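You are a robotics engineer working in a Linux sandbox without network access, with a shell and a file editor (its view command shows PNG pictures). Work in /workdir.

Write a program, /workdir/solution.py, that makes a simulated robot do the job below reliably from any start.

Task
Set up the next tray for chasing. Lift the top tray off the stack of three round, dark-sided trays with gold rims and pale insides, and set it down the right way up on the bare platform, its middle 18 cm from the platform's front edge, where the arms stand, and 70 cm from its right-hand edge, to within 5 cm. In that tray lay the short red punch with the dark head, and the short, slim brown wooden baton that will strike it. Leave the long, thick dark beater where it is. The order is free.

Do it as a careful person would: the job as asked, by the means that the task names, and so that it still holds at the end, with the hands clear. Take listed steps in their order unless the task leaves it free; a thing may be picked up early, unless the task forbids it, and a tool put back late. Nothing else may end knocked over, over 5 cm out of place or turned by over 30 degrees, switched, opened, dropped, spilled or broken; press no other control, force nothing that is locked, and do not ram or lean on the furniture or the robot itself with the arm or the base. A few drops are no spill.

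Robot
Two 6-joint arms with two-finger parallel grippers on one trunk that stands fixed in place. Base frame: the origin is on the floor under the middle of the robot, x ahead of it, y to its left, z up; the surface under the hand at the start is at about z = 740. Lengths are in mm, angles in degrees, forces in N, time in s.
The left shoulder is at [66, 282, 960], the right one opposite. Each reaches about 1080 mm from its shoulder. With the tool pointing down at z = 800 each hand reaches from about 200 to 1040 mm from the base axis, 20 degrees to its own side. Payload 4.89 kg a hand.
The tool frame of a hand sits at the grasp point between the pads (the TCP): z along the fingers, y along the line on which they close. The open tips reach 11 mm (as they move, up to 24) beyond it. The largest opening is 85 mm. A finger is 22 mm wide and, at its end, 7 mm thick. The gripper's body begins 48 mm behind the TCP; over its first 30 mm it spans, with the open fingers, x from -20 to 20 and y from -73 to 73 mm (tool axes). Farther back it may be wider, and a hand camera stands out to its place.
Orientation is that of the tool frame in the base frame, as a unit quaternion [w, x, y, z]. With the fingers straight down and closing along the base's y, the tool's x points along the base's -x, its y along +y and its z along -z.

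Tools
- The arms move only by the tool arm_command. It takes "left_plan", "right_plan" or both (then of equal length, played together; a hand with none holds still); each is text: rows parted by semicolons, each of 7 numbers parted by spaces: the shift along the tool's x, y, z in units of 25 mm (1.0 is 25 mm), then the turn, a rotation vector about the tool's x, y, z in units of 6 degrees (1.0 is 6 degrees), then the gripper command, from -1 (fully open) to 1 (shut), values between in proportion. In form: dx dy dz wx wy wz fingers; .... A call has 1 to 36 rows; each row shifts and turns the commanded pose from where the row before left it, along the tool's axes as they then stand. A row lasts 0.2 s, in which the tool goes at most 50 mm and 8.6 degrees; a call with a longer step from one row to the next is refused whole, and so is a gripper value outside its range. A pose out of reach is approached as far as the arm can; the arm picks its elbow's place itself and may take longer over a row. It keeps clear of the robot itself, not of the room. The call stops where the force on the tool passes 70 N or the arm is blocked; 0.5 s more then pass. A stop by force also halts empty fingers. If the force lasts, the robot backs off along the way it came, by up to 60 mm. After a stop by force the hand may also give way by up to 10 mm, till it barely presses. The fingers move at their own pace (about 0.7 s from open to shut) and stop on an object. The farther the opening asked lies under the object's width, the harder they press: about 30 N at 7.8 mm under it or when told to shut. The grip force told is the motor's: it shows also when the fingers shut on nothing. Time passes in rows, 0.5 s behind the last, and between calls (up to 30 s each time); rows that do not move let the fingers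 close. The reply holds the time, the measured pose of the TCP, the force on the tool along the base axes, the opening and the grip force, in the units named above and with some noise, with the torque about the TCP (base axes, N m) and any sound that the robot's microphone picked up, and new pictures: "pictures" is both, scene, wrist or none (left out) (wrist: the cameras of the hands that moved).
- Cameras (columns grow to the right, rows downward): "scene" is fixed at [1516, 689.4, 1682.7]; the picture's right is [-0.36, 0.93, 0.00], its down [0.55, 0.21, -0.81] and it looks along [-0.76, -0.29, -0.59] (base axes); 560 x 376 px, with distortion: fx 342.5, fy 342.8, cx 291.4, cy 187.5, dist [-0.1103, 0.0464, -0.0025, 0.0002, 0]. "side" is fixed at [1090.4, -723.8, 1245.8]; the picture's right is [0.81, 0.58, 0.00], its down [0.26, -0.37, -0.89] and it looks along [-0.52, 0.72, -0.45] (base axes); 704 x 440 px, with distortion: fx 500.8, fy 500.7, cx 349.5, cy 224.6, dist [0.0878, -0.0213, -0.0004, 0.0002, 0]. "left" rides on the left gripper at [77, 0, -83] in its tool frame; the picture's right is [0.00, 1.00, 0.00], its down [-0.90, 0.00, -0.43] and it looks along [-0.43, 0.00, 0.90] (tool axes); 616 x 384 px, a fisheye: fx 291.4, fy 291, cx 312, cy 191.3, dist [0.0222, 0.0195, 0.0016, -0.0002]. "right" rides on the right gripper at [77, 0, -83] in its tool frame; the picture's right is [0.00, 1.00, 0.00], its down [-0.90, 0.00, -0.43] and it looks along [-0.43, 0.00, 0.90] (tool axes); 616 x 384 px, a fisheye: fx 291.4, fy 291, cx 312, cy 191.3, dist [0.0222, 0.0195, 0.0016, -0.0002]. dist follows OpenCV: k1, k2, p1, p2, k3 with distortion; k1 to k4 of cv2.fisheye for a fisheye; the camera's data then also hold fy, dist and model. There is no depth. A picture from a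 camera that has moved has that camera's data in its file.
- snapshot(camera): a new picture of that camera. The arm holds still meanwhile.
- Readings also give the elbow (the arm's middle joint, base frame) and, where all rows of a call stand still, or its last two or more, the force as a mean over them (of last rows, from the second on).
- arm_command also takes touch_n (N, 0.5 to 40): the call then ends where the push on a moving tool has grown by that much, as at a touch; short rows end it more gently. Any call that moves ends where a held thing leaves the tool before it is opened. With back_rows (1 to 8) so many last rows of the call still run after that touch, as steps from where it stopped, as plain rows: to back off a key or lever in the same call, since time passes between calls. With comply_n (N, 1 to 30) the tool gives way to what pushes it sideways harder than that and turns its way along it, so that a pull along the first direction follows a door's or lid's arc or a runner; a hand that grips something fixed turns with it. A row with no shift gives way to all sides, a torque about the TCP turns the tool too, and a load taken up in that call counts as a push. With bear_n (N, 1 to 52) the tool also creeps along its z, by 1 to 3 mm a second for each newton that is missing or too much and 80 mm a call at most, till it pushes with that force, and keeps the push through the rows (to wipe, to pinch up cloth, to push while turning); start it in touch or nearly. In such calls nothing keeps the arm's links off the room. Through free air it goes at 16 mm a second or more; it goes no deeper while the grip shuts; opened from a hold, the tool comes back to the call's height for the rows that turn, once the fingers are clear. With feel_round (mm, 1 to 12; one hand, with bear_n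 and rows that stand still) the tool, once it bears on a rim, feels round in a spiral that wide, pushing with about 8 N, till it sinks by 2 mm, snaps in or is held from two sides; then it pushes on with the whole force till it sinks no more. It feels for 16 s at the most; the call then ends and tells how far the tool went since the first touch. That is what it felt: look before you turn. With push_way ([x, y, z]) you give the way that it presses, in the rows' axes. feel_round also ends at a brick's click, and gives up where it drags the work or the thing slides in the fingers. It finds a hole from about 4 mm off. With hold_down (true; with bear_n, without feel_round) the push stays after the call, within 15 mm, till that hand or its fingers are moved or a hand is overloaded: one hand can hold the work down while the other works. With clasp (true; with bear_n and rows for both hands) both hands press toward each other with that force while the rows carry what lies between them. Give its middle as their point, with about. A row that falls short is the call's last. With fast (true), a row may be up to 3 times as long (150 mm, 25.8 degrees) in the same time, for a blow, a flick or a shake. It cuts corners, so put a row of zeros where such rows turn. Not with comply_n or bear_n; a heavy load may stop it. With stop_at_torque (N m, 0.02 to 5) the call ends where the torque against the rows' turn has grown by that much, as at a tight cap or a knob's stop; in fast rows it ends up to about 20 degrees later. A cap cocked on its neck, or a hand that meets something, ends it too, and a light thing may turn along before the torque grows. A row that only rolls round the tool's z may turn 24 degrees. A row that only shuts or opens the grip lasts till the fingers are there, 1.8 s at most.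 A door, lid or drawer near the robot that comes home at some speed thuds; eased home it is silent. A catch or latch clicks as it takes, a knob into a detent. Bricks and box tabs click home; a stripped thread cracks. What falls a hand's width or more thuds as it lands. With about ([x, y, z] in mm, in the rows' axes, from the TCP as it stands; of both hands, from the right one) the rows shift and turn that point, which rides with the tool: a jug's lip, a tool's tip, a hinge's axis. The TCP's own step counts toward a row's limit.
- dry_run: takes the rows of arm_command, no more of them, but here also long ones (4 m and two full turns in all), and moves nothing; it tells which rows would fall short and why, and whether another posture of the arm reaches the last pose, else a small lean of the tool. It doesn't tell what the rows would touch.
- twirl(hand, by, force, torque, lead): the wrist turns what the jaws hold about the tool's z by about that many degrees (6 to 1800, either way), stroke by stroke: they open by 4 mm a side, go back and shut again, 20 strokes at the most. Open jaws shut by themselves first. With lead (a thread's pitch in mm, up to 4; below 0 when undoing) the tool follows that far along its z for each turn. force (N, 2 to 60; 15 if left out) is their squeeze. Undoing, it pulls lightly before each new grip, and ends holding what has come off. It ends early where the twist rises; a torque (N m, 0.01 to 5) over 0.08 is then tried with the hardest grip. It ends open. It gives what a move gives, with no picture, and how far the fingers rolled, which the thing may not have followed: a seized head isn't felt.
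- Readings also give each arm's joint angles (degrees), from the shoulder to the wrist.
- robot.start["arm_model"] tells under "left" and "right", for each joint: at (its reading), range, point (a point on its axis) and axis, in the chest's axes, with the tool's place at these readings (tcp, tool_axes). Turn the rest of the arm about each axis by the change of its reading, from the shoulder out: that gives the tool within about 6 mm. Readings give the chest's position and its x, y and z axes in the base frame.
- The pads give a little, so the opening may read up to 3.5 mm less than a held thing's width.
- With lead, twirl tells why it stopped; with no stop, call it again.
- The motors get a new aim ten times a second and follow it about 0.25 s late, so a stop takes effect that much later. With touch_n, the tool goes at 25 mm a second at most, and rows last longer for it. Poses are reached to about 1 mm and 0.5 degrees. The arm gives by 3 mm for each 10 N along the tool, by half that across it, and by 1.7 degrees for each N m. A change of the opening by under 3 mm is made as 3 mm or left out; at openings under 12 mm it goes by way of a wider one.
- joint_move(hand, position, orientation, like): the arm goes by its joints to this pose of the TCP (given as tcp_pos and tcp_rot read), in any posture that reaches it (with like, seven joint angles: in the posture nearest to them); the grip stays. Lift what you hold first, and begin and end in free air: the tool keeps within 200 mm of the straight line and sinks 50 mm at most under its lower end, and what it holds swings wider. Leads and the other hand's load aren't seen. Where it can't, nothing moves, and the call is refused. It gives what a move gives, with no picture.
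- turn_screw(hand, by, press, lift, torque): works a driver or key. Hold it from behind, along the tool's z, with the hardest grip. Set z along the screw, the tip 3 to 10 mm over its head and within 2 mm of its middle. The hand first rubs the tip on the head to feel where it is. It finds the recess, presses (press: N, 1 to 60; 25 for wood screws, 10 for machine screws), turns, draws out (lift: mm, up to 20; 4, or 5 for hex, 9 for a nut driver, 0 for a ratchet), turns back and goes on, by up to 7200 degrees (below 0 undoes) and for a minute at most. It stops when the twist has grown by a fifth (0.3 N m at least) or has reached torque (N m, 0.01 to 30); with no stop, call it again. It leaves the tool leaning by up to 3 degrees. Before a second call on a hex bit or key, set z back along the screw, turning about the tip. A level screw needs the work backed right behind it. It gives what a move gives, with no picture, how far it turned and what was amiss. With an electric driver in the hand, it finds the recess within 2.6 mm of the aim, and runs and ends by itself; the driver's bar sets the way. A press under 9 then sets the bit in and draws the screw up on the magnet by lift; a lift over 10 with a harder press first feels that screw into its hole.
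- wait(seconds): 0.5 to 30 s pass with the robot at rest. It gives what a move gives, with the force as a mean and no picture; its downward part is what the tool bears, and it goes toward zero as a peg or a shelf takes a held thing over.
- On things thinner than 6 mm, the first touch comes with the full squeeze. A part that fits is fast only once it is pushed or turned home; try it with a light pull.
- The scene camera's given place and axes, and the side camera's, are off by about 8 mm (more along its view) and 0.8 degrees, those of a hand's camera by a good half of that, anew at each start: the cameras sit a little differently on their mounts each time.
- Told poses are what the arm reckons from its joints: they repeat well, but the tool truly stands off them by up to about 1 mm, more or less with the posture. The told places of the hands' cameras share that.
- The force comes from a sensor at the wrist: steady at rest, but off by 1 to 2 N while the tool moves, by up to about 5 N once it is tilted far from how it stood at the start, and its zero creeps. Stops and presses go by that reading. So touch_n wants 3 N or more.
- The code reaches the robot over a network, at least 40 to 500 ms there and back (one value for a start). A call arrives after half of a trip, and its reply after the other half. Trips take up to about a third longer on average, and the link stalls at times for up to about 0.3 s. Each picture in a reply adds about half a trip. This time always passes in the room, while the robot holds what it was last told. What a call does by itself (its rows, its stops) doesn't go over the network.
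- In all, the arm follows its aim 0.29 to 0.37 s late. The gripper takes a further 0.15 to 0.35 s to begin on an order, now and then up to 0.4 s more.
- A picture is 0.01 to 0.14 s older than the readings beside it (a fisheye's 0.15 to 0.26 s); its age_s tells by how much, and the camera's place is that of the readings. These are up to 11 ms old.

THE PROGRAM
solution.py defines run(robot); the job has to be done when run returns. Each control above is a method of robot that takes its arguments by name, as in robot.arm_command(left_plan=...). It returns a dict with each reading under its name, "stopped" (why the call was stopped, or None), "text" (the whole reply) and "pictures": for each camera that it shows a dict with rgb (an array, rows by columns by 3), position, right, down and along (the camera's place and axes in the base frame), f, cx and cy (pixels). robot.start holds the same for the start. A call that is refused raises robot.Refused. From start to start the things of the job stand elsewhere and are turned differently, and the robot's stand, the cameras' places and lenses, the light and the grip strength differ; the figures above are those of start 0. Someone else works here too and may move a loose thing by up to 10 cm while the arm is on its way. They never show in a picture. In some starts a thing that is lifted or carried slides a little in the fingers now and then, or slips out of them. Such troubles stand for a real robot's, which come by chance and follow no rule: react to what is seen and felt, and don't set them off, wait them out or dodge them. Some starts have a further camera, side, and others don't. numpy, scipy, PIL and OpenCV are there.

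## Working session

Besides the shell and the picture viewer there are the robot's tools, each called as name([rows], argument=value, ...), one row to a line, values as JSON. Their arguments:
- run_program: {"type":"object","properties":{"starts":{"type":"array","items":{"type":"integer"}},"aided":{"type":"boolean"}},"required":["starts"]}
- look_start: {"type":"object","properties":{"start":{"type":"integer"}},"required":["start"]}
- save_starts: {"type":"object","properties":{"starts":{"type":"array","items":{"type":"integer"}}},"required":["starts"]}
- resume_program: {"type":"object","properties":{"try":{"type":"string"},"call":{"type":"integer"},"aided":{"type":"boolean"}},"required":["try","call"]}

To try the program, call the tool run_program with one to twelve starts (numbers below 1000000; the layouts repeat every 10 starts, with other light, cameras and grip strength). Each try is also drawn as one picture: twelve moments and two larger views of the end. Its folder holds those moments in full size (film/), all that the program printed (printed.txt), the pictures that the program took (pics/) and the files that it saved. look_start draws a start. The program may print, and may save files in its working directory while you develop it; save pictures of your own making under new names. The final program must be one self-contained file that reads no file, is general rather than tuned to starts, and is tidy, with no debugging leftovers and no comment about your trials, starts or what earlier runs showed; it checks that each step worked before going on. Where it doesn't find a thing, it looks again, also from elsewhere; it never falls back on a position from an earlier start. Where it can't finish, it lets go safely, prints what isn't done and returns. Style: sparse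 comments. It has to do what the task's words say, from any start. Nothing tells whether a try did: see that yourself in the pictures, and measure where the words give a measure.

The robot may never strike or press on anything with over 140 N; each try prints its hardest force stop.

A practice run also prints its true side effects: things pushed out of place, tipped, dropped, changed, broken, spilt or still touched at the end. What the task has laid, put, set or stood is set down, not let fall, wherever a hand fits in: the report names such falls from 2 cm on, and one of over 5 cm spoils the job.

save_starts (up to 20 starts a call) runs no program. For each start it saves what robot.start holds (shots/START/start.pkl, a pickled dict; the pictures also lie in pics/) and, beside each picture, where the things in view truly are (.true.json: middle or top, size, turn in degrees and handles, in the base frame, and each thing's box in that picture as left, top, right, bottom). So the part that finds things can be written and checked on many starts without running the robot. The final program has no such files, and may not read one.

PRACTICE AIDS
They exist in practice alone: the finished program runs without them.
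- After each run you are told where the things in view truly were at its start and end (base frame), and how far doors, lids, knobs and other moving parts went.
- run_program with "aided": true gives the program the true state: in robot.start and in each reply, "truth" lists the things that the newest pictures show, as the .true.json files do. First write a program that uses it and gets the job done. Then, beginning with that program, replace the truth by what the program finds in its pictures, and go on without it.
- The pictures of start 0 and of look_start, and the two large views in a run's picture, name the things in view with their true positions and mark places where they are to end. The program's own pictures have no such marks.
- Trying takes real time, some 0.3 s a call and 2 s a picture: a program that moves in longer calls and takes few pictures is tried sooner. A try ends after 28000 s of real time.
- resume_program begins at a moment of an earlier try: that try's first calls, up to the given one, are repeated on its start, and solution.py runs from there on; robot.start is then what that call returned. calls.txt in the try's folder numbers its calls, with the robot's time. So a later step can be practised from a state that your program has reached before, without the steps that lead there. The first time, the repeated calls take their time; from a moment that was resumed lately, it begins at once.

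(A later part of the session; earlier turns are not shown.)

```bash
cd /workdir; sed -n '/INJECT/,$p' runs/022_start16/out.txt | head -26 | cut -c1-180; grep -h ^lean runs/022_*/out.txt
```

```text
INJECT drop_tray_across (0.97, ('left', 'right'))
   mv 60.7 True l [373.2 152.9 882.3] F[0.1 1.4 2.2] w0.0 e0.5/0.2 r [ 448.6 -127.   883.5] F[ 1.3 -0.1 -0.2] w0.0 e1.0/0.0 
SETBACK the tray slipped
   mv 63.5 True l [ 375.3  203.3 1066.5] F[0.6 0.1 0.7] w85.2 e0.8/0.2 r [ 376.3 -177.2 1066.9] F[ 0.2 -0.5  0. ] w84.9 e0.7/0.3 
  look 11 ('left', 'right')
lean None None
   mv 74.4 True l [ 514.1  401.3 1170.5] F[-0.1 -0.9  0.5] w85.2 e1.6/0.4 
   mv 76.5 True r [ 445.1   13.  1001.8] F[ 0.  -0.7 -0.5] w84.9 e0.7/0.3 
  look 13 ('right',)
tray [413.2 -13.6 789.9] 0.87
tool baton inspect False
tool punch inspect False
  reach True {'left': array([ 15.,   0., -34.]), 'right': array([15.,  0., 34.])}
   mv 82.3 True l [369.9 146.  828.6] F[-0.6  1.1  2.3] w26.0 e1.2/0.3 r [ 456.3 -171.6  829.1] F[0.7 0.1 0.3] w26.4 e1.0/0.3 
  look 14 ('left', 'right')
rimfit take_tray 0.67
   mv 86.1 True l [376.3 124.2 794.8] F[-0.2  1.   1.5] w26.0 e1.0/0.3 r [ 450.5 -150.2  795.7] F[ 1.  -0.3  0.2] w26.0 e0.8/0.3 
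  grip 0 l [376.1 124.5 794.8] F[-1.4  2.3  1.7] w4.7 g40.0 r [ 450.8 -150.6  795.5] F[ 2.4 -2.1 -0.1] w4.7 g40.2
   mv 91.5 True l [376.  124.3 877.8] F[-1.2  0.4 -1. ] w4.7 e1.0/0.5 r [ 450.5 -150.8  878.7] F[ 2.6 -1.  -3.2] w4.7 e0.8/0.3 
   mv 92.8 True l [363.7 158.9 877.9] F[-1.6  0.9 -0.5] w4.7 e1.3/0.6 r [ 437.6 -116.4  878.5] F[ 2.6 -1.3 -2.9] w4.7 e0.5/0.2 
   mv 94.5 True l [363.2 158.4 826.5] F[-0.8  1.7 -0.4] w4.7 e1.0/0.4 r [ 438.1 -116.9  826.3] F[ 1.7 -0.8 -1.6] w4.7 e0.8/0.2 
   mv 97.5 True l [363.6 159.1 795.1] F[-1.   2.5  0.8] w4.7 e1.8/0.6 r [ 438.  -116.4  795.5] F[ 2.3 -0.3 -2.4] w4.7 e1.5/0.2 
  grip 26.0 l [363.5 158.8 794.1] F[-0.7  0.7  1.2] w26.0 g0.1 r [ 437.9 -115.6  794.7] F[ 1.6  0.4 -0.9] w26.0 g0.1
   mv 101.5 True l [357.1 183.2 871.7] F[-0.9  1.   0.6] w26.0 e1.3/0.4 r [ 443.6 -140.3  871.8] F[ 1.5  0.2 -1.8] w26.0 e0.8/0.2 
   mv 104.6 True l [ 513.7  401.1 1171.9] F[ 0.8 -1.1  0.2] w26.0 e1.2/0.2 
   mv 107.7 True r [ 434.9   21.  1002.2] F[ 0.9 -0.8 -0.5] w85.2 e1.1/0.4 
lean [array([ 629.1, -157.3,  831.7]), array([ -6.1, -29.2])] 0.76
lean [array([ 698.5, -145.3,  830.7]), array([-15.6, -24.2])] 0.75
lean [array([ 746.9, -250. ,  825.3]), array([0.2, 0.4])] 0.83
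lean None None
lean [array([ 825.7, -224.6,  835. ]), array([4.9, 5.2])] 0.77
lean [array([ 688.4, -149. ,  853.1]), array([11. , 15.9])] 0.78
```

```bash
cd /workdir && ls && wc -l dev/*.py && cat dev/a_head.py dev/b_view.py dev/c_cal.py
```

```text
__pycache__
build.sh
cal.pkl
chk.sh
data.py
dev
dev_v1
dev_v2
mont.py
pics
runs
shots
solution.py
start0
t_cal.py
t_feat.py
t_find.py
t_lean.py
t_lean2.py
t_light.py
t_slide.py
t_tool.py
tr.py
v
   73 dev/a_head.py
   73 dev/b_view.py
   60 dev/c_cal.py
  226 dev/d_find.py
   24 dev/e1.py
   42 dev/e2.py
   64 dev/e3.py
   66 dev/e3b.py
   13 dev/e4.py
  109 dev/e_arms.py
  405 dev/f_job.py
   56 dev/h_faults.py
    1 dev/h_scen.py
   48 dev/lib0.py
   32 dev/z_debug.py
 1292 total
"""Move the top tray of the stack to its place and lay the punch and the baton in it."""
import copy
import itertools
import math
from collections import Counter
from contextlib import suppress
from dataclasses import dataclass

import cv2
import numpy as np
from scipy import ndimage, optimize, signal
from scipy.spatial.transform import Rotation

HANDS = ("left", "right")
SIDE = {"left": 1, "right": -1}
UP = np.array([0.0, 0.0, 1.0])
LEVEL = np.zeros(2)
DOWN = np.diag([-1.0, 1.0, -1.0])
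OPEN = 85.0
TIP = 24.0
CAMERA_IN_TOOL = np.array([77.0, 0.0, -83.0])
CAMERA_SLANT = 25.5
ROUGH_SURFACE_Z = 740.0

FROM_FRONT, FROM_RIGHT = 180.0, 700.0
TRAY_RADIUS, TRAY_FLOOR_RADIUS = 141.5, 116.0
TRAY_HEIGHT, TRAY_DEPTH, TRAY_STEP = 51.0, 34.0, 17.0
WALL_SLOPE = 34.0
WALL_TOP, WALL_FOOT = np.array([138.3, -1.1]), np.array([123.7, -23.0])
RIM_OPENING = 26.0

# Camera stations, mirrored for the right hand: x, y, height over the surface, yaw, pitch.
HOME = (480, 400, 540, 0, CAMERA_SLANT)
AHEAD = (560, 280, 460, 0, 0)
SURVEY = [HOME, (520, 250, 360, 65, 35), AHEAD, (600, 330, 380, -65, 15)]
FURTHER_LOOKOUTS = [(420, 220, 500, 0, CAMERA_SLANT), (680, 230, 480, 0, 10), (480, 620, 480, 0, 15)]
SEARCH = [HOME, AHEAD, *FURTHER_LOOKOUTS]


def turn(axis, degrees):
    return Rotation.from_euler(axis, degrees, degrees=True).as_matrix()


def tilted(lean):
    return Rotation.from_rotvec([*lean, 0], degrees=True).as_matrix()


def heading(degrees):
    angle = np.radians(degrees)
    return np.stack([np.cos(angle), np.sin(angle)], -1)


def at(xy, z):
    xy = np.asarray(xy, float)[..., :2]
    return np.concatenate([xy, np.full(xy.shape[:-1] + (1,), z)], -1)


def apart(a, b):
    return float(np.linalg.norm(np.asarray(a)[:2] - np.asarray(b)[:2]))


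def fold(degrees):
    return (degrees + 90) % 180 - 90


def tip_reach(opening):
    return TIP - 13 * (opening / OPEN) ** 2.7


def blur(image, sigma):
    return cv2.GaussianBlur(image, (0, 0), sigma)


class View:
    """A hand camera's picture, with the geometry to sample it at points in the room."""

    def __init__(self, picture, opening, mount):
        self.picture, self.opening = picture, opening
        self.told_axes = np.column_stack([picture[k] for k in ("right", "down", "along")])
        self.eye, self.axes = self.mounted(mount)
        self.focal = np.array([picture["f"], picture["fy"]])
        self.centre = np.array([picture["cx"], picture["cy"]])
        self.rgb = np.asarray(picture["rgb"], np.float32)
        self.clear = self.clear_of_fingers()

    def mounted(self, mount):
        return (self.picture["position"] + self.told_axes @ mount[:3],
                self.told_axes @ Rotation.from_rotvec(mount[3:], degrees=True).as_matrix())

    def levelled(self, pivot, lean):
        """The same picture, with the room turned about a point so that a leaning thing is level."""
        view, back = copy.copy(self), tilted(lean).T
        view.eye, view.axes = pivot + back @ (self.eye - pivot), back @ self.axes
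        return view

    def bend(self, angle):
        return angle * np.polyval([*self.picture["dist"][3::-1], 1], angle ** 2)

    def pixels(self, points):
        local = (points - self.eye) @ self.axes
        off_axis = np.linalg.norm(local[..., :2], axis=-1, keepdims=True) + 1e-9
        angle = np.minimum(np.arctan2(off_axis, local[..., 2:]), 2.0)
        return self.centre + self.focal * local[..., :2] * self.bend(angle) / off_axis

    def rays(self, pixels):
        flat = (pixels - self.centre) / self.focal
        bent = np.linalg.norm(flat, axis=-1, keepdims=True) + 1e-9
        table = np.linspace(0, 1.6, 800)
        angle = np.interp(bent, self.bend(table), table)
        return np.concatenate([flat / bent * np.sin(angle), np.cos(angle)], -1) @ self.axes.T

    def clear_of_fingers(self):
        rows, columns = np.indices(self.rgb.shape[:2])
        clear = np.uint8(np.hypot(columns - self.centre[0], rows - self.centre[1]) < 1.13 * self.focal[0])
        tool = self.told_axes @ turn("z", -90) @ turn("y", CAMERA_SLANT)
        gap = self.opening / 2
        tip = tip_reach(max(self.opening, 0))
        finger = [(13, y, z) for y in (gap - 2, gap + 13) for z in (tip + 3, tip - 45)]
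        links = [(19, gap, tip - 43), (19, gap + 33, tip - 43), (23, gap / 2 + 52, -70), (23, 0, -70)]
        for side, outline in itertools.product((-1, 1), (finger, links)):
            corners = np.array([(flip * x, side * y, z) for x, y, z in outline for flip in (-1, 1)])
            spots = self.pixels(self.picture["position"] + (corners - CAMERA_IN_TOOL) @ tool.T)
            cv2.fillConvexPoly(clear, cv2.convexHull(np.int32(spots)), 0)
        clear[-20:] = 0
        return clear

    def sample(self, points):
        """Colours at a grid of points, and whether the camera sees them."""
        spots = np.float32(self.pixels(points))
        colours = cv2.remap(self.rgb, spots, None, cv2.INTER_LINEAR, borderMode=cv2.BORDER_REPLICATE)
        return colours, cv2.remap(self.clear, spots, None, cv2.INTER_NEAREST) > 0


class Plan:
    """A view redrawn from straight above at height z; rows run along x, columns along y."""

    def __init__(self, view, middle, reach, z, cell):
        self.corner, self.cell = np.asarray(middle[:2]) - reach, cell
        self.xy = self.place(np.moveaxis(np.indices([int(2 * reach / cell) + 1] * 2), 0, -1))
        self.rgb, self.seen = view.sample(at(self.xy, z))
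        self.light = np.log(self.rgb.mean(-1) + 10)

    def place(self, index):
        return self.corner + np.asarray(index) * self.cell


def peak(scores):
    """Index of the highest score, to a fraction of a cell."""
    index = np.array(np.unravel_index(np.argmax(scores), scores.shape))
    exact = index.astype(float)
    for axis, step in enumerate(np.eye(scores.ndim, dtype=int)):
        if 0 < index[axis] < scores.shape[axis] - 1:
            before, top, after = (scores[tuple(index + k * step)] for k in (-1, 0, 1))
            exact[axis] += (after - before) / (4 * top - 2 * before - 2 * after + 1e-9)
    return exact


def grain_matches(views, surface_z):
    """Pixels of two views that show the same patch of the surface's grain."""
    middle = (views[0].eye + views[1].eye) / 2
    plans = [Plan(view, middle, 360, surface_z, 1.5) for view in views]
    grains = [blur(plan.light, 1.1) - blur(plan.light, 5) for plan in plans]
    first, second = (grain / np.sqrt(blur(grain ** 2, 6) + 1e-5) for grain in grains)
    half, slack = 15, 24
    wide = half + slack
    usable = ndimage.minimum_filter(plans[0].seen & plans[1].seen, 2 * half + 7)
    pairs = []
    for i, j in itertools.product(range(wide, len(first) - wide, 16), repeat=2):
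        if usable[i, j]:
            scores = cv2.matchTemplate(second[i - wide:i + wide + 1, j - wide:j + wide + 1],
                                       first[i - half:i + half + 1, j - half:j + half + 1], cv2.TM_CCOEFF_NORMED)
            if scores.max() > 0.45 and np.ptp(np.argwhere(scores > 0.8 * scores.max()), axis=0).max() < 8:
                pairs.append(plans[0].place([(i, j), (i, j) + peak(scores) - slack]))
    pairs = at(np.reshape(pairs, (-1, 2, 2)), surface_z)
    return [view.pixels(pairs[:, k]) for k, view in enumerate(views)]


def calibrate(views, surface_z):
    """Each camera's offset on its mount and the surface's height, from overlapping views."""
    sightings = []
    for hand in HANDS:
        for pair in itertools.combinations(views[hand], 2):
            sightings.append((hand, [(view, view.rays(pixels) @ view.axes)
                                     for view, pixels in zip(pair, grain_matches(pair, surface_z))]))

    def gaps(unknowns):
        for hand, pair in sightings:
            spots = []
            for view, local in pair:
                eye, axes = view.mounted(unknowns[6 * HANDS.index(hand):][:6])
                rays = local @ axes.T
                spots.append(eye[:2] + rays[:, :2] * (unknowns[12] - eye[2]) / rays[:, 2:])
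            yield spots[0] - spots[1]

    expected, spread = np.r_[np.zeros(12), surface_z], np.r_[[5, 5, 5, 0.6, 0.6, 0.6] * 2, 50]
    unknowns = expected
    for scale in (5.0, 1.5, 0.5):
        unknowns = optimize.least_squares(
            lambda u: np.r_[np.concatenate(list(gaps(u))).ravel(), 0.3 * (u - expected) / spread],
            unknowns, loss="cauchy", f_scale=scale, x_scale=spread).x
    agreeing = dict.fromkeys(HANDS, 0)
    for (hand, _), gap in zip(sightings, gaps(unknowns)):
        agreeing[hand] += np.sum(np.linalg.norm(gap, axis=1) < 1)
    return dict(zip(HANDS, unknowns[:12].reshape(2, 6))), unknowns[12], min(agreeing.values())
```

```bash
cd /workdir && cat dev/d_find.py
```

```text
@dataclass
class Platform:
    corner: np.ndarray
    angle: float

    def place(self, from_front, from_right):
        return self.corner + from_front * heading(self.angle) + from_right * heading(self.angle + 90)

    def margin(self, xy):
        return np.min((xy - self.corner) @ heading([self.angle, self.angle + 90]).T, axis=-1)


def nearest_edge(view, z, inward, along, span):
    """Distance from under the camera to the first long, straight drop in brightness, and its strength."""
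    distances = np.arange(0, 620, 2.0)
    grid = view.eye[:2] - distances[:, None, None] * inward + np.arange(*span, 6.0)[:, None] * along
    colours, seen = view.sample(at(grid, z))
    light = np.log(colours.mean(-1) + 10)
    seen = ndimage.minimum_filter1d(seen, 21, axis=0)
    wide, sharp = (np.quantile(seen * ndimage.correlate1d(light, [1 / n] * n + [0] + [-1 / n] * n, axis=0), 0.4, axis=1)
                   for n in (10, 2))
    drops, _ = signal.find_peaks(sharp * (wide > 0.2), height=0.08, distance=10)
    return (distances[drops[0]], sharp[drops[0]]) if len(drops) else (np.inf, 0.0)


def find_platform(view, z):
    """The platform's front right-hand corner and its direction."""
    fronts = [(*nearest_edge(view, z, heading(angle), heading(angle + 90), (-100, 450)), angle)
              for angle in np.arange(-25, 25, 0.25)]
    front, strength, angle = max(fronts, key=lambda edge: edge[1])
    if not strength:
        return None
    right, strength = nearest_edge(view, z, heading(angle + 90), heading(angle), (10 - front, 300 - front))
    if not strength:
        return None
    return Platform(view.eye[:2] - front * heading(angle) - right * heading(angle + 90), angle)


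def wall_tint(colours):
    """High on the dark, coppery inside wall of a tray; low on its rim and floor."""
    return np.log(colours + 10) @ np.float32([4.67, -5.33, -0.33])


def wall_edges(width):
    """Rings (radius, height against the rim) just on and just off the dark wall, at its top and its foot."""
    down = -width * heading(90 - WALL_SLOPE)
    return [(WALL_TOP + down, WALL_TOP - down), (WALL_FOOT - down, WALL_FOOT + down)]


def wall_faces(view, rim, around):
    """Whether the camera sees the inner face of the wall in each direction from the tray's middle."""
    level, rise = heading(WALL_SLOPE)
    return (view.eye - rim) @ at(-level * around, rise).T + TRAY_RADIUS * level > 15


def spot_trays(view, middle, reach, rim_z, cell=3.0):
    """Rough middles of the trays whose rims are at a given height, as (score, place), the best first."""
    border, size = int(TRAY_RADIUS / cell) + 3, int(2 * reach / cell)
    edges = [[(radius, Plan(view, middle, reach + border * cell, rim_z + dz, cell)) for radius, dz in edge]
             for edge in wall_edges(5)]
    tints = {plan: wall_tint(plan.rgb) for edge in edges for _, plan in edge}
    rims = at(edges[0][0][1].xy[border:border + size, border:border + size], rim_z)
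    total, count = np.zeros((2, size, size))
    for direction, edge in itertools.product(heading(np.arange(0, 360, 6)), edges):
        step, seen = 0, wall_faces(view, rims, direction)
        for sign, (radius, plan) in zip((1, -1), edge):
            i, j = border + np.int32(np.round(direction * radius / cell))
            step = step + sign * tints[plan][i:i + size, j:j + size]
            seen &= plan.seen[i:i + size, j:j + size]
        total += seen * np.tanh(step / 0.8)
        count += seen
    scores = total / np.maximum(count, 55)
    tops = (scores == ndimage.maximum_filter(scores, int(200 / cell))) & (scores > 0.5)
    return sorted(zip(scores[tops], rims[tops]), key=lambda item: -item[0])


def rim_fit(views, rim, width=4.0):
    """How well a tray with its rim's middle here matches the views: 1 for a full match."""
    around = heading(np.arange(0, 360, 2))
    steps = []
    for view, edge in itertools.product(views, wall_edges(width)):
        colours, seen = view.sample(np.array([rim + at(radius * around, dz) for radius, dz in edge]))
        on, off = wall_tint(colours)[:, seen.all(0) & wall_faces(view, rim, around)]
        steps.extend(np.tanh((on - off) / 0.8))
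    return sum(steps) / max(len(steps), 140)


def climb(score, start, steps):
    """The nearest maximum of a score."""
    simplex = start + np.vstack([np.zeros(len(start)), np.diag(steps)])
    return optimize.minimize(lambda x: -score(x), start, method="Nelder-Mead",
                             options={"initial_simplex": simplex, "xatol": 0.05, "fatol": 1e-4}).x


def measure_tray(views, near, heights):
    """Middle of the top of the rim of the tray near a place, or None."""
    starts = [rim for z in heights for view in views for _, rim in spot_trays(view, near, 130, z, 2.0)[:1]]
    rims = [climb(lambda rim: rim_fit(views, rim), start, [2, 2, 3]) for start in starts]
    rims = [rim for rim in rims if rim_fit(views, rim) > 0.55]
    if not rims:
        return None
    best = max(rims, key=lambda rim: rim_fit(views, rim))
    return climb(lambda rim: rim_fit(views, rim, 1.2), best, [1, 1, 1])


def measure_leaning_tray(views, near, heights):
    """Middle of the rim and the lean of a tray that is not level, or None."""
    def fit(pose, width=4.0):
        return rim_fit([view.levelled(pose[:3], pose[3:]) for view in views], pose[:3], width)

    leans = [lean for lean in itertools.product(range(-28, 29, 7), repeat=2) if 0 < math.hypot(*lean) < 33]
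    poses = []
    for view, z, lean in itertools.product(views, heights, leans):
        pivot = at(near, z)
        for _, rim in spot_trays(view.levelled(pivot, lean), pivot, 130, z):
            poses.append(np.r_[pivot + tilted(lean) @ (rim - pivot), lean])
    for kept in (48, 4):
        poses = [climb(fit, pose, [3, 3, 6, 3, 3]) for pose in sorted(poses, key=fit)[-kept:]]
        poses = [pose for pose in poses if fit(pose) > 0.55 and np.linalg.norm(pose[3:]) > 3]
    return np.split(climb(lambda pose: fit(pose, 1.2), max(poses, key=fit), [1] * 5), [3]) if poses else None


@dataclass(frozen=True)
class Tool:
    """A rod-like tool; the ranges describe its coloured stretch against the surroundings."""
    name: str
    length: float
    coloured: float
    width: float
    height: float
    opening: float
    contrast: float
    redder: tuple
    yellower: tuple
    lighter: tuple


BATON = Tool("baton", length=197.0, coloured=197.0, width=28.0, height=17.0, opening=54.0,
             contrast=0.04, redder=(0.015, 0.13), yellower=(-0.07, 0.16), lighter=(-0.95, 0.1))
PUNCH = Tool("punch", length=89.0, coloured=60.0, width=9.0, height=5.0, opening=28.0,
             contrast=0.4, redder=(0.25, 3.0), yellower=(-0.6, 0.2), lighter=(-1.5, 0.2))
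TOOLS = (BATON, PUNCH)


@dataclass
class Lying:
    xy: np.ndarray
    angle: float
    score: float = 1.0

    def line(self, length):
        return self.xy + np.linspace(-0.5, 0.5, 21)[:, None] * length * heading(self.angle)


def redness(colours):
    return np.log(colours + 10) @ np.float32([0.985, -1.615, 0.585])


def stripes(plan, tool, allowed):
    """The few stripes in a plan that come nearest to a tool's colour, width and length."""
    tint = redness(plan.rgb)
    tint = np.where(plan.seen, tint - np.median(tint[plan.seen]), 0)
    size = tint.shape
    length, flank = int(tool.coloured / plan.cell) | 1, round((tool.width / 2 + 7) / plan.cell)
    piece, core = length // 9 | 1, int(0.6 * tool.width / plan.cell) | 1
    angles, scores = np.arange(-90, 90, 5.0), []
    for angle in angles:
        warp = cv2.getRotationMatrix2D(((size[0] - 1) / 2,) * 2, -angle, 1)
        beside = cv2.blur(cv2.warpAffine(tint, warp, size), (1, piece))
        inside = cv2.blur(beside, (core, 1))
        ridge = inside - np.maximum(np.roll(beside, flank, 1), np.roll(beside, -flank, 1))
        ridge = np.clip(ridge / tool.contrast, 0, 1) * (inside < tool.redder[1])
        scores.append(cv2.warpAffine(cv2.blur(ridge, (3, length)), warp, size, flags=cv2.WARP_INVERSE_MAP))
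    best, which = np.max(scores, 0) * allowed, np.argmax(scores, 0)
    tops = (best == ndimage.maximum_filter(best, length // 2)) & (best > 0.45)
    return sorted(map(Lying, plan.xy[tops], angles[which[tops]], best[tops]), key=lambda s: -s.score)[:5]


def outline_fit(view, tool, z, pose, width):
    """How sharply the colour changes at the two sides and the two ends of a tool's outline."""
    run, half = np.linspace(-1, 1, 40), np.array([tool.coloured, tool.width]) / 2
    points = []
    for offset in width * np.array([-1.4, -1, -0.6, 0.6, 1, 1.4]):
        for axis, sign in itertools.product((1, 0), (-1, 1)):
            edge = np.outer(run, half * [0.9, 0.5])
            edge[:, axis] = sign * max(half[axis] + offset, 0)
            points.append(pose[:2] + edge @ heading([pose[2], pose[2] + 90]))
    colours, seen = view.sample(at(points, z))
    inside, outside = redness(colours).reshape(2, 3, 4, 8, 5).mean((1, 4))
    steps = np.tanh((inside - outside) / tool.contrast) * seen.reshape(6, 4, 8, 5).all((0, 3))
    return np.mean(steps * (inside < np.median(inside) + 1.5 * tool.contrast), axis=1)


def colour_fit(view, tool, z, pose, background):
    """The share of a supposed tool's length that has the tool's colour."""
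    grid = np.moveaxis(np.mgrid[-0.4:0.4:60j, -0.2:0.2:5j], 0, -1) * [tool.coloured, tool.width]
    colours, _ = view.sample(at(pose[:2] + grid @ heading([pose[2], pose[2] + 90]), z))
    colours = colours.reshape(20, -1, 3).mean(1)
    logs = np.log((colours + 10) / (background + 10))
    traits = (redness(colours) - redness(background), logs[:, 1] - logs[:, 2], logs.mean(1))
    ranges = (tool.redder, tool.yellower, tool.lighter)
    return np.all([(low < trait) & (trait < high) for trait, (low, high) in zip(traits, ranges)], 0).mean()


def find_tool(view, tool, middle, reach, support_z, platform):
    """Where a tool may lie within some reach of a place, the best match first."""
    z = support_z + tool.height
    plan = Plan(view, middle, reach + tool.coloured / 2 + 20, z, max(tool.width / 7, 2.0))
    if not plan.seen.any():
        return []
    allowed = (np.linalg.norm(plan.xy - middle[:2], axis=-1) < reach) & (platform.margin(plan.xy) > -10)
    found = []
    for stripe in stripes(plan, tool, allowed):
        def match(pose, width):
            return outline_fit(view, tool, z, pose, width) @ [0.4, 0.4, 0.1, 0.1]

        shifts = np.linspace(-0.15, 0.15, 13) * tool.coloured
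        pose = max((np.r_[stripe.xy + shift * heading(stripe.angle), stripe.angle] for shift in shifts),
                   key=lambda p: match(p, 6))
        for width in (5, 2):
            pose = climb(lambda p: match(p, width), pose, [2, 2, 2])
        colour = colour_fit(view, tool, z, pose, np.median(plan.rgb[plan.seen], axis=0))
        found.append(Lying(pose[:2], pose[2], match(pose, 5) * colour))
    return sorted(found, key=lambda lying: -lying.score)
```

```bash
cd /workdir && cat dev/e_arms.py
```

```text
@dataclass
class Pose:
    pos: np.ndarray
    axes: np.ndarray

    def moved(self, shift):
        return Pose(self.pos + shift, self.axes)

    def back(self, distance):
        return self.moved(-distance * self.axes[:, 2])

    def above(self, z):
        return self.moved(max(z - self.pos[2], 0) * UP)

    def angles(self):
        return Rotation.from_matrix(self.axes @ DOWN).as_euler("ZYX", degrees=True)

    def turn_to(self, other):
        return Rotation.from_matrix(self.axes.T @ other.axes).as_rotvec(degrees=True)


def tool_pose(pos, yaw, pitch=0.0, roll=0.0):
    return Pose(np.asarray(pos, float), turn("ZYX", [yaw, pitch, roll]) @ DOWN)


def tip_pose(tip, yaw, pitch=0.0, roll=0.0):
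    return tool_pose(tip, yaw, pitch, roll).back(TIP)


def camera_pose(eye, yaw=0.0, pitch=CAMERA_SLANT):
    pose = tool_pose(eye, yaw, pitch)
    return pose.moved(-pose.axes @ CAMERA_IN_TOOL)


class Arms:
    """Turns waypoints into the robot's rows and keeps track of the commanded poses."""

    def __init__(self, robot):
        self.robot, self.reading = robot, robot.start
        self.aim = {hand: self.pose(hand) for hand in HANDS}
        self.opening = dict.fromkeys(HANDS, OPEN)
        self.mount = {hand: np.zeros(6) for hand in HANDS}

    def pose(self, hand):
        w, x, y, z = self.reading[f"{hand}_tcp_rot"]
        return Pose(np.array(self.reading[f"{hand}_tcp_pos"], float), Rotation.from_quat([x, y, z, w]).as_matrix())

    def width(self, hand):
        return self.reading[f"{hand}_grip_width"]

    def holds(self, hand):
        return self.opening[hand] == 0 and self.width(hand) > 1

    def row(self, hand, shift=(0, 0, 0), spin=(0, 0, 0)):
        numbers = [*np.divide(shift, 25), *np.divide(spin, 6), 1 - 2 * self.opening[hand] / OPEN]
        return " ".join(f"{number:.5f}" for number in numbers)

    def rows(self, ways, step):
        """Rows for each hand, timed so that the hands pass their waypoints together."""
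        rows = {hand: [] for hand in ways}
        paths = [zip([self.aim[hand], *way], way) for hand, way in ways.items()]
        for legs in zip(*paths):
            count = max(math.ceil(max(np.linalg.norm(b.pos - a.pos) / step,
                                      np.abs(b.angles() - a.angles()).sum() / 8, 1)) for a, b in legs)
            for hand, (a, b) in zip(ways, legs):
                poses = [tool_pose(pos, *angles) for pos, angles in
                         zip(np.linspace(a.pos, b.pos, count + 1), np.linspace(a.angles(), b.angles(), count + 1))]
                rows[hand] += [self.row(hand, (q.pos - p.pos) @ p.axes, p.turn_to(q)) for p, q in zip(poses, poses[1:])]
        return rows

    def send(self, rows, **options):
        for first in range(0, max(map(len, rows.values())), 36):
            plans = {f"{hand}_plan": "; ".join(plan[first:first + 36]) for hand, plan in rows.items()}
            self.reading = self.robot.arm_command(**plans, **options)
            if self.reading["stopped"]:
                return False
        return True

    def move(self, ways, step=45.0, **options):
        """Follow the waypoints of one or both hands; tells whether they got to the end."""
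        arrived = unstopped = self.send(self.rows(ways, step), **options)
        for hand, way in ways.items():
            wanted, actual = way[-1], self.pose(hand)
            give = 4 if self.holds(hand) else 1
            in_place = unstopped and np.linalg.norm(actual.pos - wanted.pos) < 3 * give
            aligned = np.linalg.norm(wanted.turn_to(actual)) < 1.5 * give
            self.aim[hand] = Pose((wanted if in_place else actual).pos, (wanted if aligned else actual).axes)
            arrived = arrived and np.linalg.norm(actual.pos - wanted.pos) < 6 * give
        return arrived

    def shift(self, hands, by, step, **options):
        return self.move({hand: [self.aim[hand].moved(by)] for hand in hands}, step, **options)

    def grip(self, hands, opening):
        self.opening.update(dict.fromkeys(hands, min(opening, OPEN)))
        self.send({hand: [self.row(hand)] * 3 for hand in hands})

    def can_reach(self, ways):
        plans = {}
        for hand, way in ways.items():
            legs = zip([self.aim[hand], *way], way)
            plans[f"{hand}_plan"] = "; ".join(self.row(hand, (b.pos - a.pos) @ a.axes, a.turn_to(b)) for a, b in legs)
        return "fall short" not in self.robot.dry_run(**plans)["text"]

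    def look(self, *hands):
        self.send({hand: [self.row(hand)] for hand in hands}, pictures="wrist")
        return [View(self.reading["pictures"][hand], self.width(hand), self.mount[hand]) for hand in hands]
```

```bash
cd /workdir && cat dev/f_job.py
```

```text
class Setback(Exception):
    """A step did not work; the job looks again and goes on from what it sees."""


def rim_grips(rim, bearing, depth, lean=LEVEL):
    """Poses of the two hands on opposite sides of a tray, the fingers lying along its sloping wall."""
    grips = {hand: tip_pose(at(SIDE[hand] * (TRAY_RADIUS - 4) * heading(bearing + 90), -1),
                            bearing, 0, -SIDE[hand] * WALL_SLOPE).back(-depth) for hand in HANDS}
    return {hand: Pose(rim + tilted(lean) @ grip.pos, tilted(lean) @ grip.axes) for hand, grip in grips.items()}


def clear_of_trays(pose, opening, rims):
    """Whether the fingers, their links and the camera stay off the walls of the trays."""
    gap = opening / 2
    outline = [(x, side * y, z) for x in (-15, 15) for side in (-1, 1)
               for y, z in ((gap + 7, TIP), (gap + 12, -15), (gap + 33, -22), (gap / 2 + 52, -50))]
    camera = [CAMERA_IN_TOOL + (x, y, 15) for x in (-20, 20) for y in (-20, 20)]
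    points = np.vstack([pose.back(back).pos + np.array(outline + camera) @ pose.axes.T for back in range(0, 90, 10)])
    return not any(np.any((np.abs(np.linalg.norm(points[:, :2] - rim[:2], axis=1) - TRAY_RADIUS + 6) < 12)
                          & (points[:, 2] < rim[2] + 4)) for rim in rims)


def free_spots(tool, yaw, rim, other):
    """Places on the tray's floor for a tool, those with most room to the wall and the other tool first."""
    spots = []
    for angle, offset in itertools.product(np.r_[yaw, -90:91:15], range(-75, 76, 5)):
        spot = Lying(rim[:2] + offset * heading(angle + 90), angle)
        line = spot.line(tool.length)
        to_wall = TRAY_FLOOR_RADIUS - np.linalg.norm(line - rim[:2], axis=1).max()
        to_other = np.linalg.norm(line[:, None] - other, axis=-1).min(initial=np.inf) - 30
        spot.score = min(to_wall, to_other) - 0.02 * abs(angle - yaw)
        spots.append(spot)
    return sorted(spots, key=lambda spot: -spot.score)


class Job:
    def __init__(self, robot):
        self.arms = Arms(robot)
        self.surface = ROUGH_SURFACE_Z
        self.platform = self.goal = self.rim = self.stack = self.hold = None
        self.lean = LEVEL
        self.lying, self.last_near = {}, {}
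        self.fallen, self.attempts = set(), Counter()

    # Getting about

    def travel(self, targets):
        """Go up clear of everything, across, and down to the targets."""
        clear = self.surface + 160
        return self.arms.move({hand: [self.arms.aim[hand].above(clear), pose.above(clear), pose]
                               for hand, pose in targets.items()})

    def lookout(self, hand, x, y, height, yaw, pitch):
        return camera_pose([x, SIDE[hand] * y, self.surface + height], SIDE[hand] * yaw, pitch)

    def park(self, but=None):
        homes = {hand: self.lookout(hand, *HOME) for hand in HANDS if hand != but}
        away = {hand: home for hand, home in homes.items() if np.linalg.norm(self.arms.aim[hand].pos - home.pos) > 10}
        if away:
            self.travel(away)

    # Looking

    def look_from(self, lookout):
        self.arms.opening = dict.fromkeys(HANDS, OPEN)
        self.travel({hand: self.lookout(hand, *lookout) for hand in HANDS})
        return self.arms.look(*HANDS)

    def look_down(self, place, height, yaw=0.0):
        hand = "left" if place[1] > 150 else "right"
        self.park(but=hand)
        self.arms.opening[hand] = OPEN
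        self.travel({hand: camera_pose(at(place, self.surface + height), yaw)})
        return self.arms.look(hand)[0]

    def survey(self):
        """Calibrate the hand cameras, measure the platform's edges and note where things are."""
        views = {hand: [] for hand in HANDS}
        for count, lookout in enumerate(SURVEY + FURTHER_LOOKOUTS, 1):
            for hand, view in zip(HANDS, self.look_from(lookout)):
                views[hand].append(view)
            if count < len(SURVEY):
                continue
            mounts, surface, agreeing = calibrate(views, self.surface)
            if agreeing < 80:
                continue
            self.arms.mount, self.surface = mounts, surface
            views = {hand: [View(v.picture, v.opening, mounts[hand]) for v in views[hand]] for hand in HANDS}
            highest_first = sorted(views["right"], key=lambda view: -view.eye[2])
            self.platform = next(filter(None, (find_platform(view, surface) for view in highest_first)), None)
            if self.platform:
                break
        else:
            raise Setback("the platform's edges were not found")
        self.goal = at(self.platform.place(FROM_FRONT, FROM_RIGHT), self.surface + TRAY_HEIGHT)
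        views = views["left"] + views["right"]
        for tool in TOOLS:
            self.note_tool(tool, views)
        self.find_tray(views)

    def rim_heights(self):
        return self.surface + TRAY_HEIGHT + TRAY_STEP * np.arange(3)

    def trays_under(self, rim):
        return round((rim[2] - self.surface - TRAY_HEIGHT) / TRAY_STEP)

    def inspect(self, place, yaw=0.0):
        """Look down on a tray; if it is the top one of three or stands alone, note it and what lies in it."""
        view = self.look_down(place, 370, yaw)
        rim = measure_tray([view], place, self.rim_heights())
        if rim is None:
            return False
        if self.trays_under(rim) > 0:
            self.stack = at(rim, self.rim_heights()[1])
        if self.trays_under(rim) == 1:
            return False
        self.rim = rim
        for tool in TOOLS:
            if not self.note_tool(tool, [view], rim, 170) and tool in self.lying and self.over_tray(self.lying[tool].xy):
                del self.lying[tool]
        return True

    def find_tray(self, views):
        spots = [spot for view in views for z in self.rim_heights() for spot in spot_trays(view, view.eye, 480, z)]
        visited = []
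        for _, place in sorted(spots, key=lambda spot: -spot[0]):
            if self.platform.margin(place[:2]) > 0 and all(apart(place, other) > 120 for other in visited):
                if self.inspect(place):
                    return True
                visited.append(place)
        return False

    def inspect_leaning(self, place):
        """Look from two sides whether a tray has come to lean on something."""
        self.arms.opening = dict.fromkeys(HANDS, OPEN)
        eyes = {hand: at(place + [-100, SIDE[hand] * 190, 0], self.surface + 420) for hand in HANDS}
        self.travel({hand: camera_pose(eye, pitch=8) for hand, eye in eyes.items()})
        found = measure_leaning_tray(self.arms.look(*HANDS), place, self.rim_heights()[1:] + 12)
        if found:
            self.rim, self.lean = found
        return bool(found)

    def locate_tray(self):
        if self.rim is not None:
            self.last_near["tray"] = self.rim
        expected, self.rim, self.lean = self.last_near.get("tray"), None, LEVEL
        if expected is not None:
            leaning = "tray" in self.fallen and self.inspect_leaning(expected)
            if leaning or self.inspect(expected) or self.inspect(expected, 50):
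                return
        if not any(self.find_tray(self.look_from(lookout)) for lookout in SEARCH):
            raise Setback("the tray was not found")

    def over_tray(self, xy):
        return self.rim is not None and apart(xy, self.rim) < TRAY_FLOOR_RADIUS + 8

    def support(self, xy):
        for rim in (self.rim, self.stack):
            if rim is not None and apart(xy, rim) < TRAY_RADIUS - 10:
                return rim[2] - TRAY_DEPTH
        return self.surface

    def note_tool(self, tool, views, near=None, reach=480):
        support = self.surface if near is None else self.support(near)
        found = [lying for view in views for lying in
                 find_tool(view, tool, view.eye if near is None else near, reach, support, self.platform)]
        best = max(found, key=lambda lying: lying.score, default=None)
        if best is None or best.score < 0.58:
            return False
        self.lying[tool], self.last_near[tool] = best, best.xy
        return True

    def locate_tool(self, tool):
        near = self.last_near.get(tool)
        if near is not None and any(self.note_tool(tool, [self.look_down(near, 400, yaw)], near, 300) for yaw in (0, 60)):
            return
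        if not any(self.note_tool(tool, self.look_from(lookout)) for lookout in SEARCH):
            raise Setback(f"the {tool.name} was not found")

    def laid(self, tool):
        return (tool in self.lying and tool not in self.fallen
                and all(map(self.over_tray, self.lying[tool].line(tool.length))))

    def crowds_goal(self, tool):
        """Whether a tool lies where the tray is to go, or too near it for the fingers."""
        lying = self.lying.get(tool)
        if lying is None or self.over_tray(lying.xy):
            return False
        nearest = min(apart(xy, self.goal) for xy in lying.line(tool.length))
        return min(nearest - 15, apart(lying.xy, self.goal) - 70) < TRAY_RADIUS

    def tray_placed(self, within):
        return self.rim is not None and self.trays_under(self.rim) == 0 and apart(self.rim, self.goal) < within

    # The tray

    def take_tray(self, to, height):
        """Pinch the rim from both sides; the tray is too heavy to stay level in one pinch."""
        arms, rim = self.arms, self.rim
        for bearing in sorted((15, 25, 0, 35, -15, 45, -30), key=lambda b: abs(heading(b) @ self.lean)):
            self.hold = bearing, 10.5 if self.trays_under(rim) else 16.0
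            grips = rim_grips(rim, *self.hold, self.lean)
            stages = [rim_grips(place, *self.hold) for place in (at(rim, height), at(to, height), to)]
            if arms.can_reach({hand: [grips[hand].moved(120 * UP), *(stage[hand] for stage in [grips, *stages])]
                               for hand in HANDS}):
                break
        else:
            raise Setback("the tray is out of reach")
        arms.opening = dict.fromkeys(HANDS, RIM_OPENING)
        if not self.travel({hand: grips[hand].back(40) for hand in HANDS}):
            raise Setback("the hands did not get to the tray")
        if rim_fit([view.levelled(rim, self.lean) for view in arms.look(*HANDS)], rim) < 0.2:
            raise Setback("the tray is no longer where it was seen")
        arms.move({hand: [grips[hand]] for hand in HANDS}, 4, touch_n=5)
        if all(np.linalg.norm(arms.pose(hand).pos - grips[hand].pos) < 5.5 for hand in HANDS):
            arms.grip(HANDS, 0)
        if not all(arms.holds(hand) and arms.width(hand) < 10 for hand in HANDS):
            self.release(HANDS)
            raise Setback("the hands did not get hold of the rim")

    def carry_tray(self, to, step, **options):
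        """Carry the tray on, level; tells whether it got there."""
        grips = rim_grips(to, *self.hold)
        self.arms.move({hand: [grips[hand]] for hand in HANDS}, step, **options)
        self.rim = to + sum(self.arms.aim[hand].pos - grips[hand].pos for hand in HANDS) / 2
        if not all(map(self.arms.holds, HANDS)):
            self.fallen.add("tray")
            raise Setback("the tray slipped")
        return np.linalg.norm(self.rim - to) < 10

    def move_tray(self, to):
        """Set the tray down at a place, or back where it was if something is in the way."""
        origin, height = self.rim, self.rim_heights()[2] + TRAY_DEPTH + 14
        self.take_tray(to, height)
        for place in (to, origin):
            if (self.carry_tray(at(self.rim, height), 6) and self.carry_tray(at(place, height), 18)
                    and self.carry_tray(place + 30 * UP, 12) and self.carry_tray(place - 2 * UP, 3, touch_n=8)):
                self.release(HANDS)
                self.fallen.discard("tray")
                break
        if apart(self.rim, to) > 10:
            self.lying.clear()
            raise Setback("something is in the tray's way")

    # The tools

    def choose_grasp(self, tool):
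        """The most nearly upright grasp across the tool's middle that is in reach and clear of the trays."""
        lying = self.lying[tool]
        tip = at(lying.xy, self.support(lying.xy))
        nearer = "left" if lying.xy[1] > 150 else "right"
        rims = [rim for rim in (self.rim, self.stack) if rim is not None and apart(rim, tip) > TRAY_RADIUS]
        yaws = [yaw for yaw in fold(lying.angle) + np.array([0, -180, 180]) if abs(yaw) < 115]
        leans = [(pitch, 0) for pitch in (0, 12, -12, 22, -22)] + [(0, roll) for roll in (10, -10, 20, -20, 30, -30)]

        def cost(option):
            hand, yaw, (pitch, roll) = option
            return 25 * (hand != nearer) + abs(yaw) / 100 + abs(pitch) / 2 + abs(roll)

        for hand, yaw, (pitch, roll) in sorted(itertools.product(HANDS, yaws, leans), key=cost):
            grasp = tip_pose(tip, yaw, pitch, roll)
            way = [grasp.back(140), grasp.back(-8), grasp.back(100), tip_pose(self.rim + 30 * UP, fold(yaw), pitch)]
            if clear_of_trays(grasp, tool.opening, rims):
                self.park(but=hand)
                if self.arms.can_reach({hand: way}):
                    return hand, grasp
        return None

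    def approach(self, tool):
        """Hover close over the tool, following it till it is seen right under the fingers."""
        for _ in range(4):
            expected, choice = self.lying[tool], self.choose_grasp(tool)
            del self.lying[tool]
            if choice is None:
                raise Setback(f"the {tool.name} is out of reach")
            hand, grasp = choice
            self.arms.opening[hand] = tool.opening + 25
            self.travel({hand: grasp.back(80)})
            if not self.note_tool(tool, self.arms.look(hand), expected.xy, 150):
                break
            seen = self.lying[tool]
            twist = fold(seen.angle - expected.angle)
            if apart(seen.xy, expected.xy) < 10 and abs(twist) < 8:
                return hand, Pose(grasp.pos + at(seen.xy - expected.xy, 0), turn("z", twist) @ grasp.axes)
        raise Setback(f"the {tool.name} is no longer where it was seen")

    def take_tool(self, tool):
        arms = self.arms
        hand, grasp = self.approach(tool)
        del self.lying[tool]
        # A finger that lands on a mat's edge or the tray's wall gets past it with a narrower opening.
        for opening in (tool.opening, tool.width + 8):
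            arms.opening[hand] = opening
            arms.move({hand: [grasp.back(70), grasp.back(45)]}, 8)
            arms.move({hand: [grasp.back(-8)]}, 3, touch_n=3.5)
            growth = TIP - tip_reach(opening)
            if arms.pose(hand).pos[2] + growth - grasp.pos[2] < tool.height / 2:
                break
        arms.shift([hand], (growth + 1) * UP, 3)
        arms.grip([hand], 0)
        if not 0.55 * tool.width < arms.width(hand) < tool.width + 6:
            self.release([hand])
            raise Setback(f"the hand did not get hold of the {tool.name}")
        return hand

    def carry_tool(self, tool, hand, pose, step, **options):
        self.arms.move({hand: [pose]}, step, **options)
        self.last_near[tool] = self.arms.pose(hand).pos[:2]
        if not self.arms.holds(hand):
            self.fallen.add(tool)
            raise Setback(f"the {tool.name} slipped")

    def choose_rest(self, tool, hand):
        yaw, pitch, _ = self.arms.aim[hand].angles()
        other = np.reshape([lying.line(thing.length) for thing, lying in self.lying.items()], (-1, 2))
        for spot in free_spots(tool, yaw, self.rim, other)[:20]:
            rest = tip_pose(at(spot.xy, self.rim[2] - TRAY_DEPTH), spot.angle, pitch)
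            if self.arms.can_reach({hand: [rest.moved(70 * UP), rest]}):
                return rest
        raise Setback("the tray is out of reach")

    def lay_tool(self, tool):
        hand = self.take_tool(tool)
        height = max(self.rim[2], self.rim_heights()[1]) + TIP + 16
        for _ in range(4):
            rest = self.choose_rest(tool, hand)
            self.carry_tool(tool, hand, self.arms.aim[hand].above(height), 12)
            self.carry_tool(tool, hand, rest.above(height), 25)
            rim = measure_tray(self.arms.look(hand), self.rim, [self.rim[2]])
            if rim is not None and apart(rim, self.rim) > 8:
                for lying in self.lying.values():
                    lying.xy = lying.xy + (rim - self.rim)[:2] * self.over_tray(lying.xy)
                self.rim = at(rim, self.rim[2])
                continue
            self.carry_tool(tool, hand, rest.moved(-5 * UP), 4, touch_n=4)
            if self.arms.pose(hand).pos[2] < rest.pos[2] + 15:
                self.release([hand])
                self.fallen.discard(tool)
                return
        raise Setback(f"the {tool.name} did not come down on the tray's floor")

    def see_to(self, tool):
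        self.attempts[tool] += 1
        if tool not in self.lying:
            self.locate_tool(tool)
        if self.crowds_goal(tool) and self.trays_under(self.rim) == 0 and self.choose_grasp(tool) is None:
            self.move_tray(self.stack + TRAY_STEP * UP)
        elif not self.laid(tool):
            self.lay_tool(tool)

    # Letting go

    def release(self, hands):
        arms = self.arms
        arms.grip(hands, max(RIM_OPENING, *(arms.width(hand) + 14 for hand in hands)))
        arms.move({hand: [arms.aim[hand].back(45), arms.aim[hand].back(45).moved(40 * UP)] for hand in hands}, 12)

    def let_go(self):
        """Lower whatever is still held till it rests on something, and only then open."""
        holding = [hand for hand in HANDS if self.arms.holds(hand)]
        if holding:
            lowest = min(self.arms.aim[hand].pos[2] for hand in holding)
            self.arms.shift(holding, (self.surface + TIP - lowest) * UP, 4, touch_n=6)
            self.release(holding)

    # The whole job

    def next_step(self):
        """Look, then do the next thing that is left; tells whether there was any."""
        self.let_go()
        if self.goal is None:
            self.survey()
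        else:
            self.locate_tray()
        if self.rim is None:
            return True
        left = [tool for tool in TOOLS if not self.laid(tool)]
        in_the_way = list(filter(self.crowds_goal, left))
        if not in_the_way and ("tray" in self.fallen or not self.tray_placed(25)):
            self.move_tray(self.goal)
        elif left:
            self.see_to(min(in_the_way or left, key=lambda tool: self.attempts[tool] // 3))
        else:
            self.park()
            return rim_fit(self.arms.look(*HANDS), self.rim) < 0.4
        return True

    def undone(self):
        jobs = [] if self.tray_placed(45) else ["the tray is not at its place"]
        return jobs + [f"the {tool.name} is not laid in the tray" for tool in TOOLS if not self.laid(tool)]


def run(robot):
    job = Job(robot)
    for _ in range(16):
        try:
            if not job.next_step():
                print("Done: the tray is at its place, with the punch and the baton in it.")
                return
        except (Setback, robot.Refused) as trouble:
            print(f"Setback: {trouble}")
    with suppress(robot.Refused):
        job.let_go()
        job.park()
    print("Not done:", "; ".join(job.undone()) or "the result could not be confirmed")
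```

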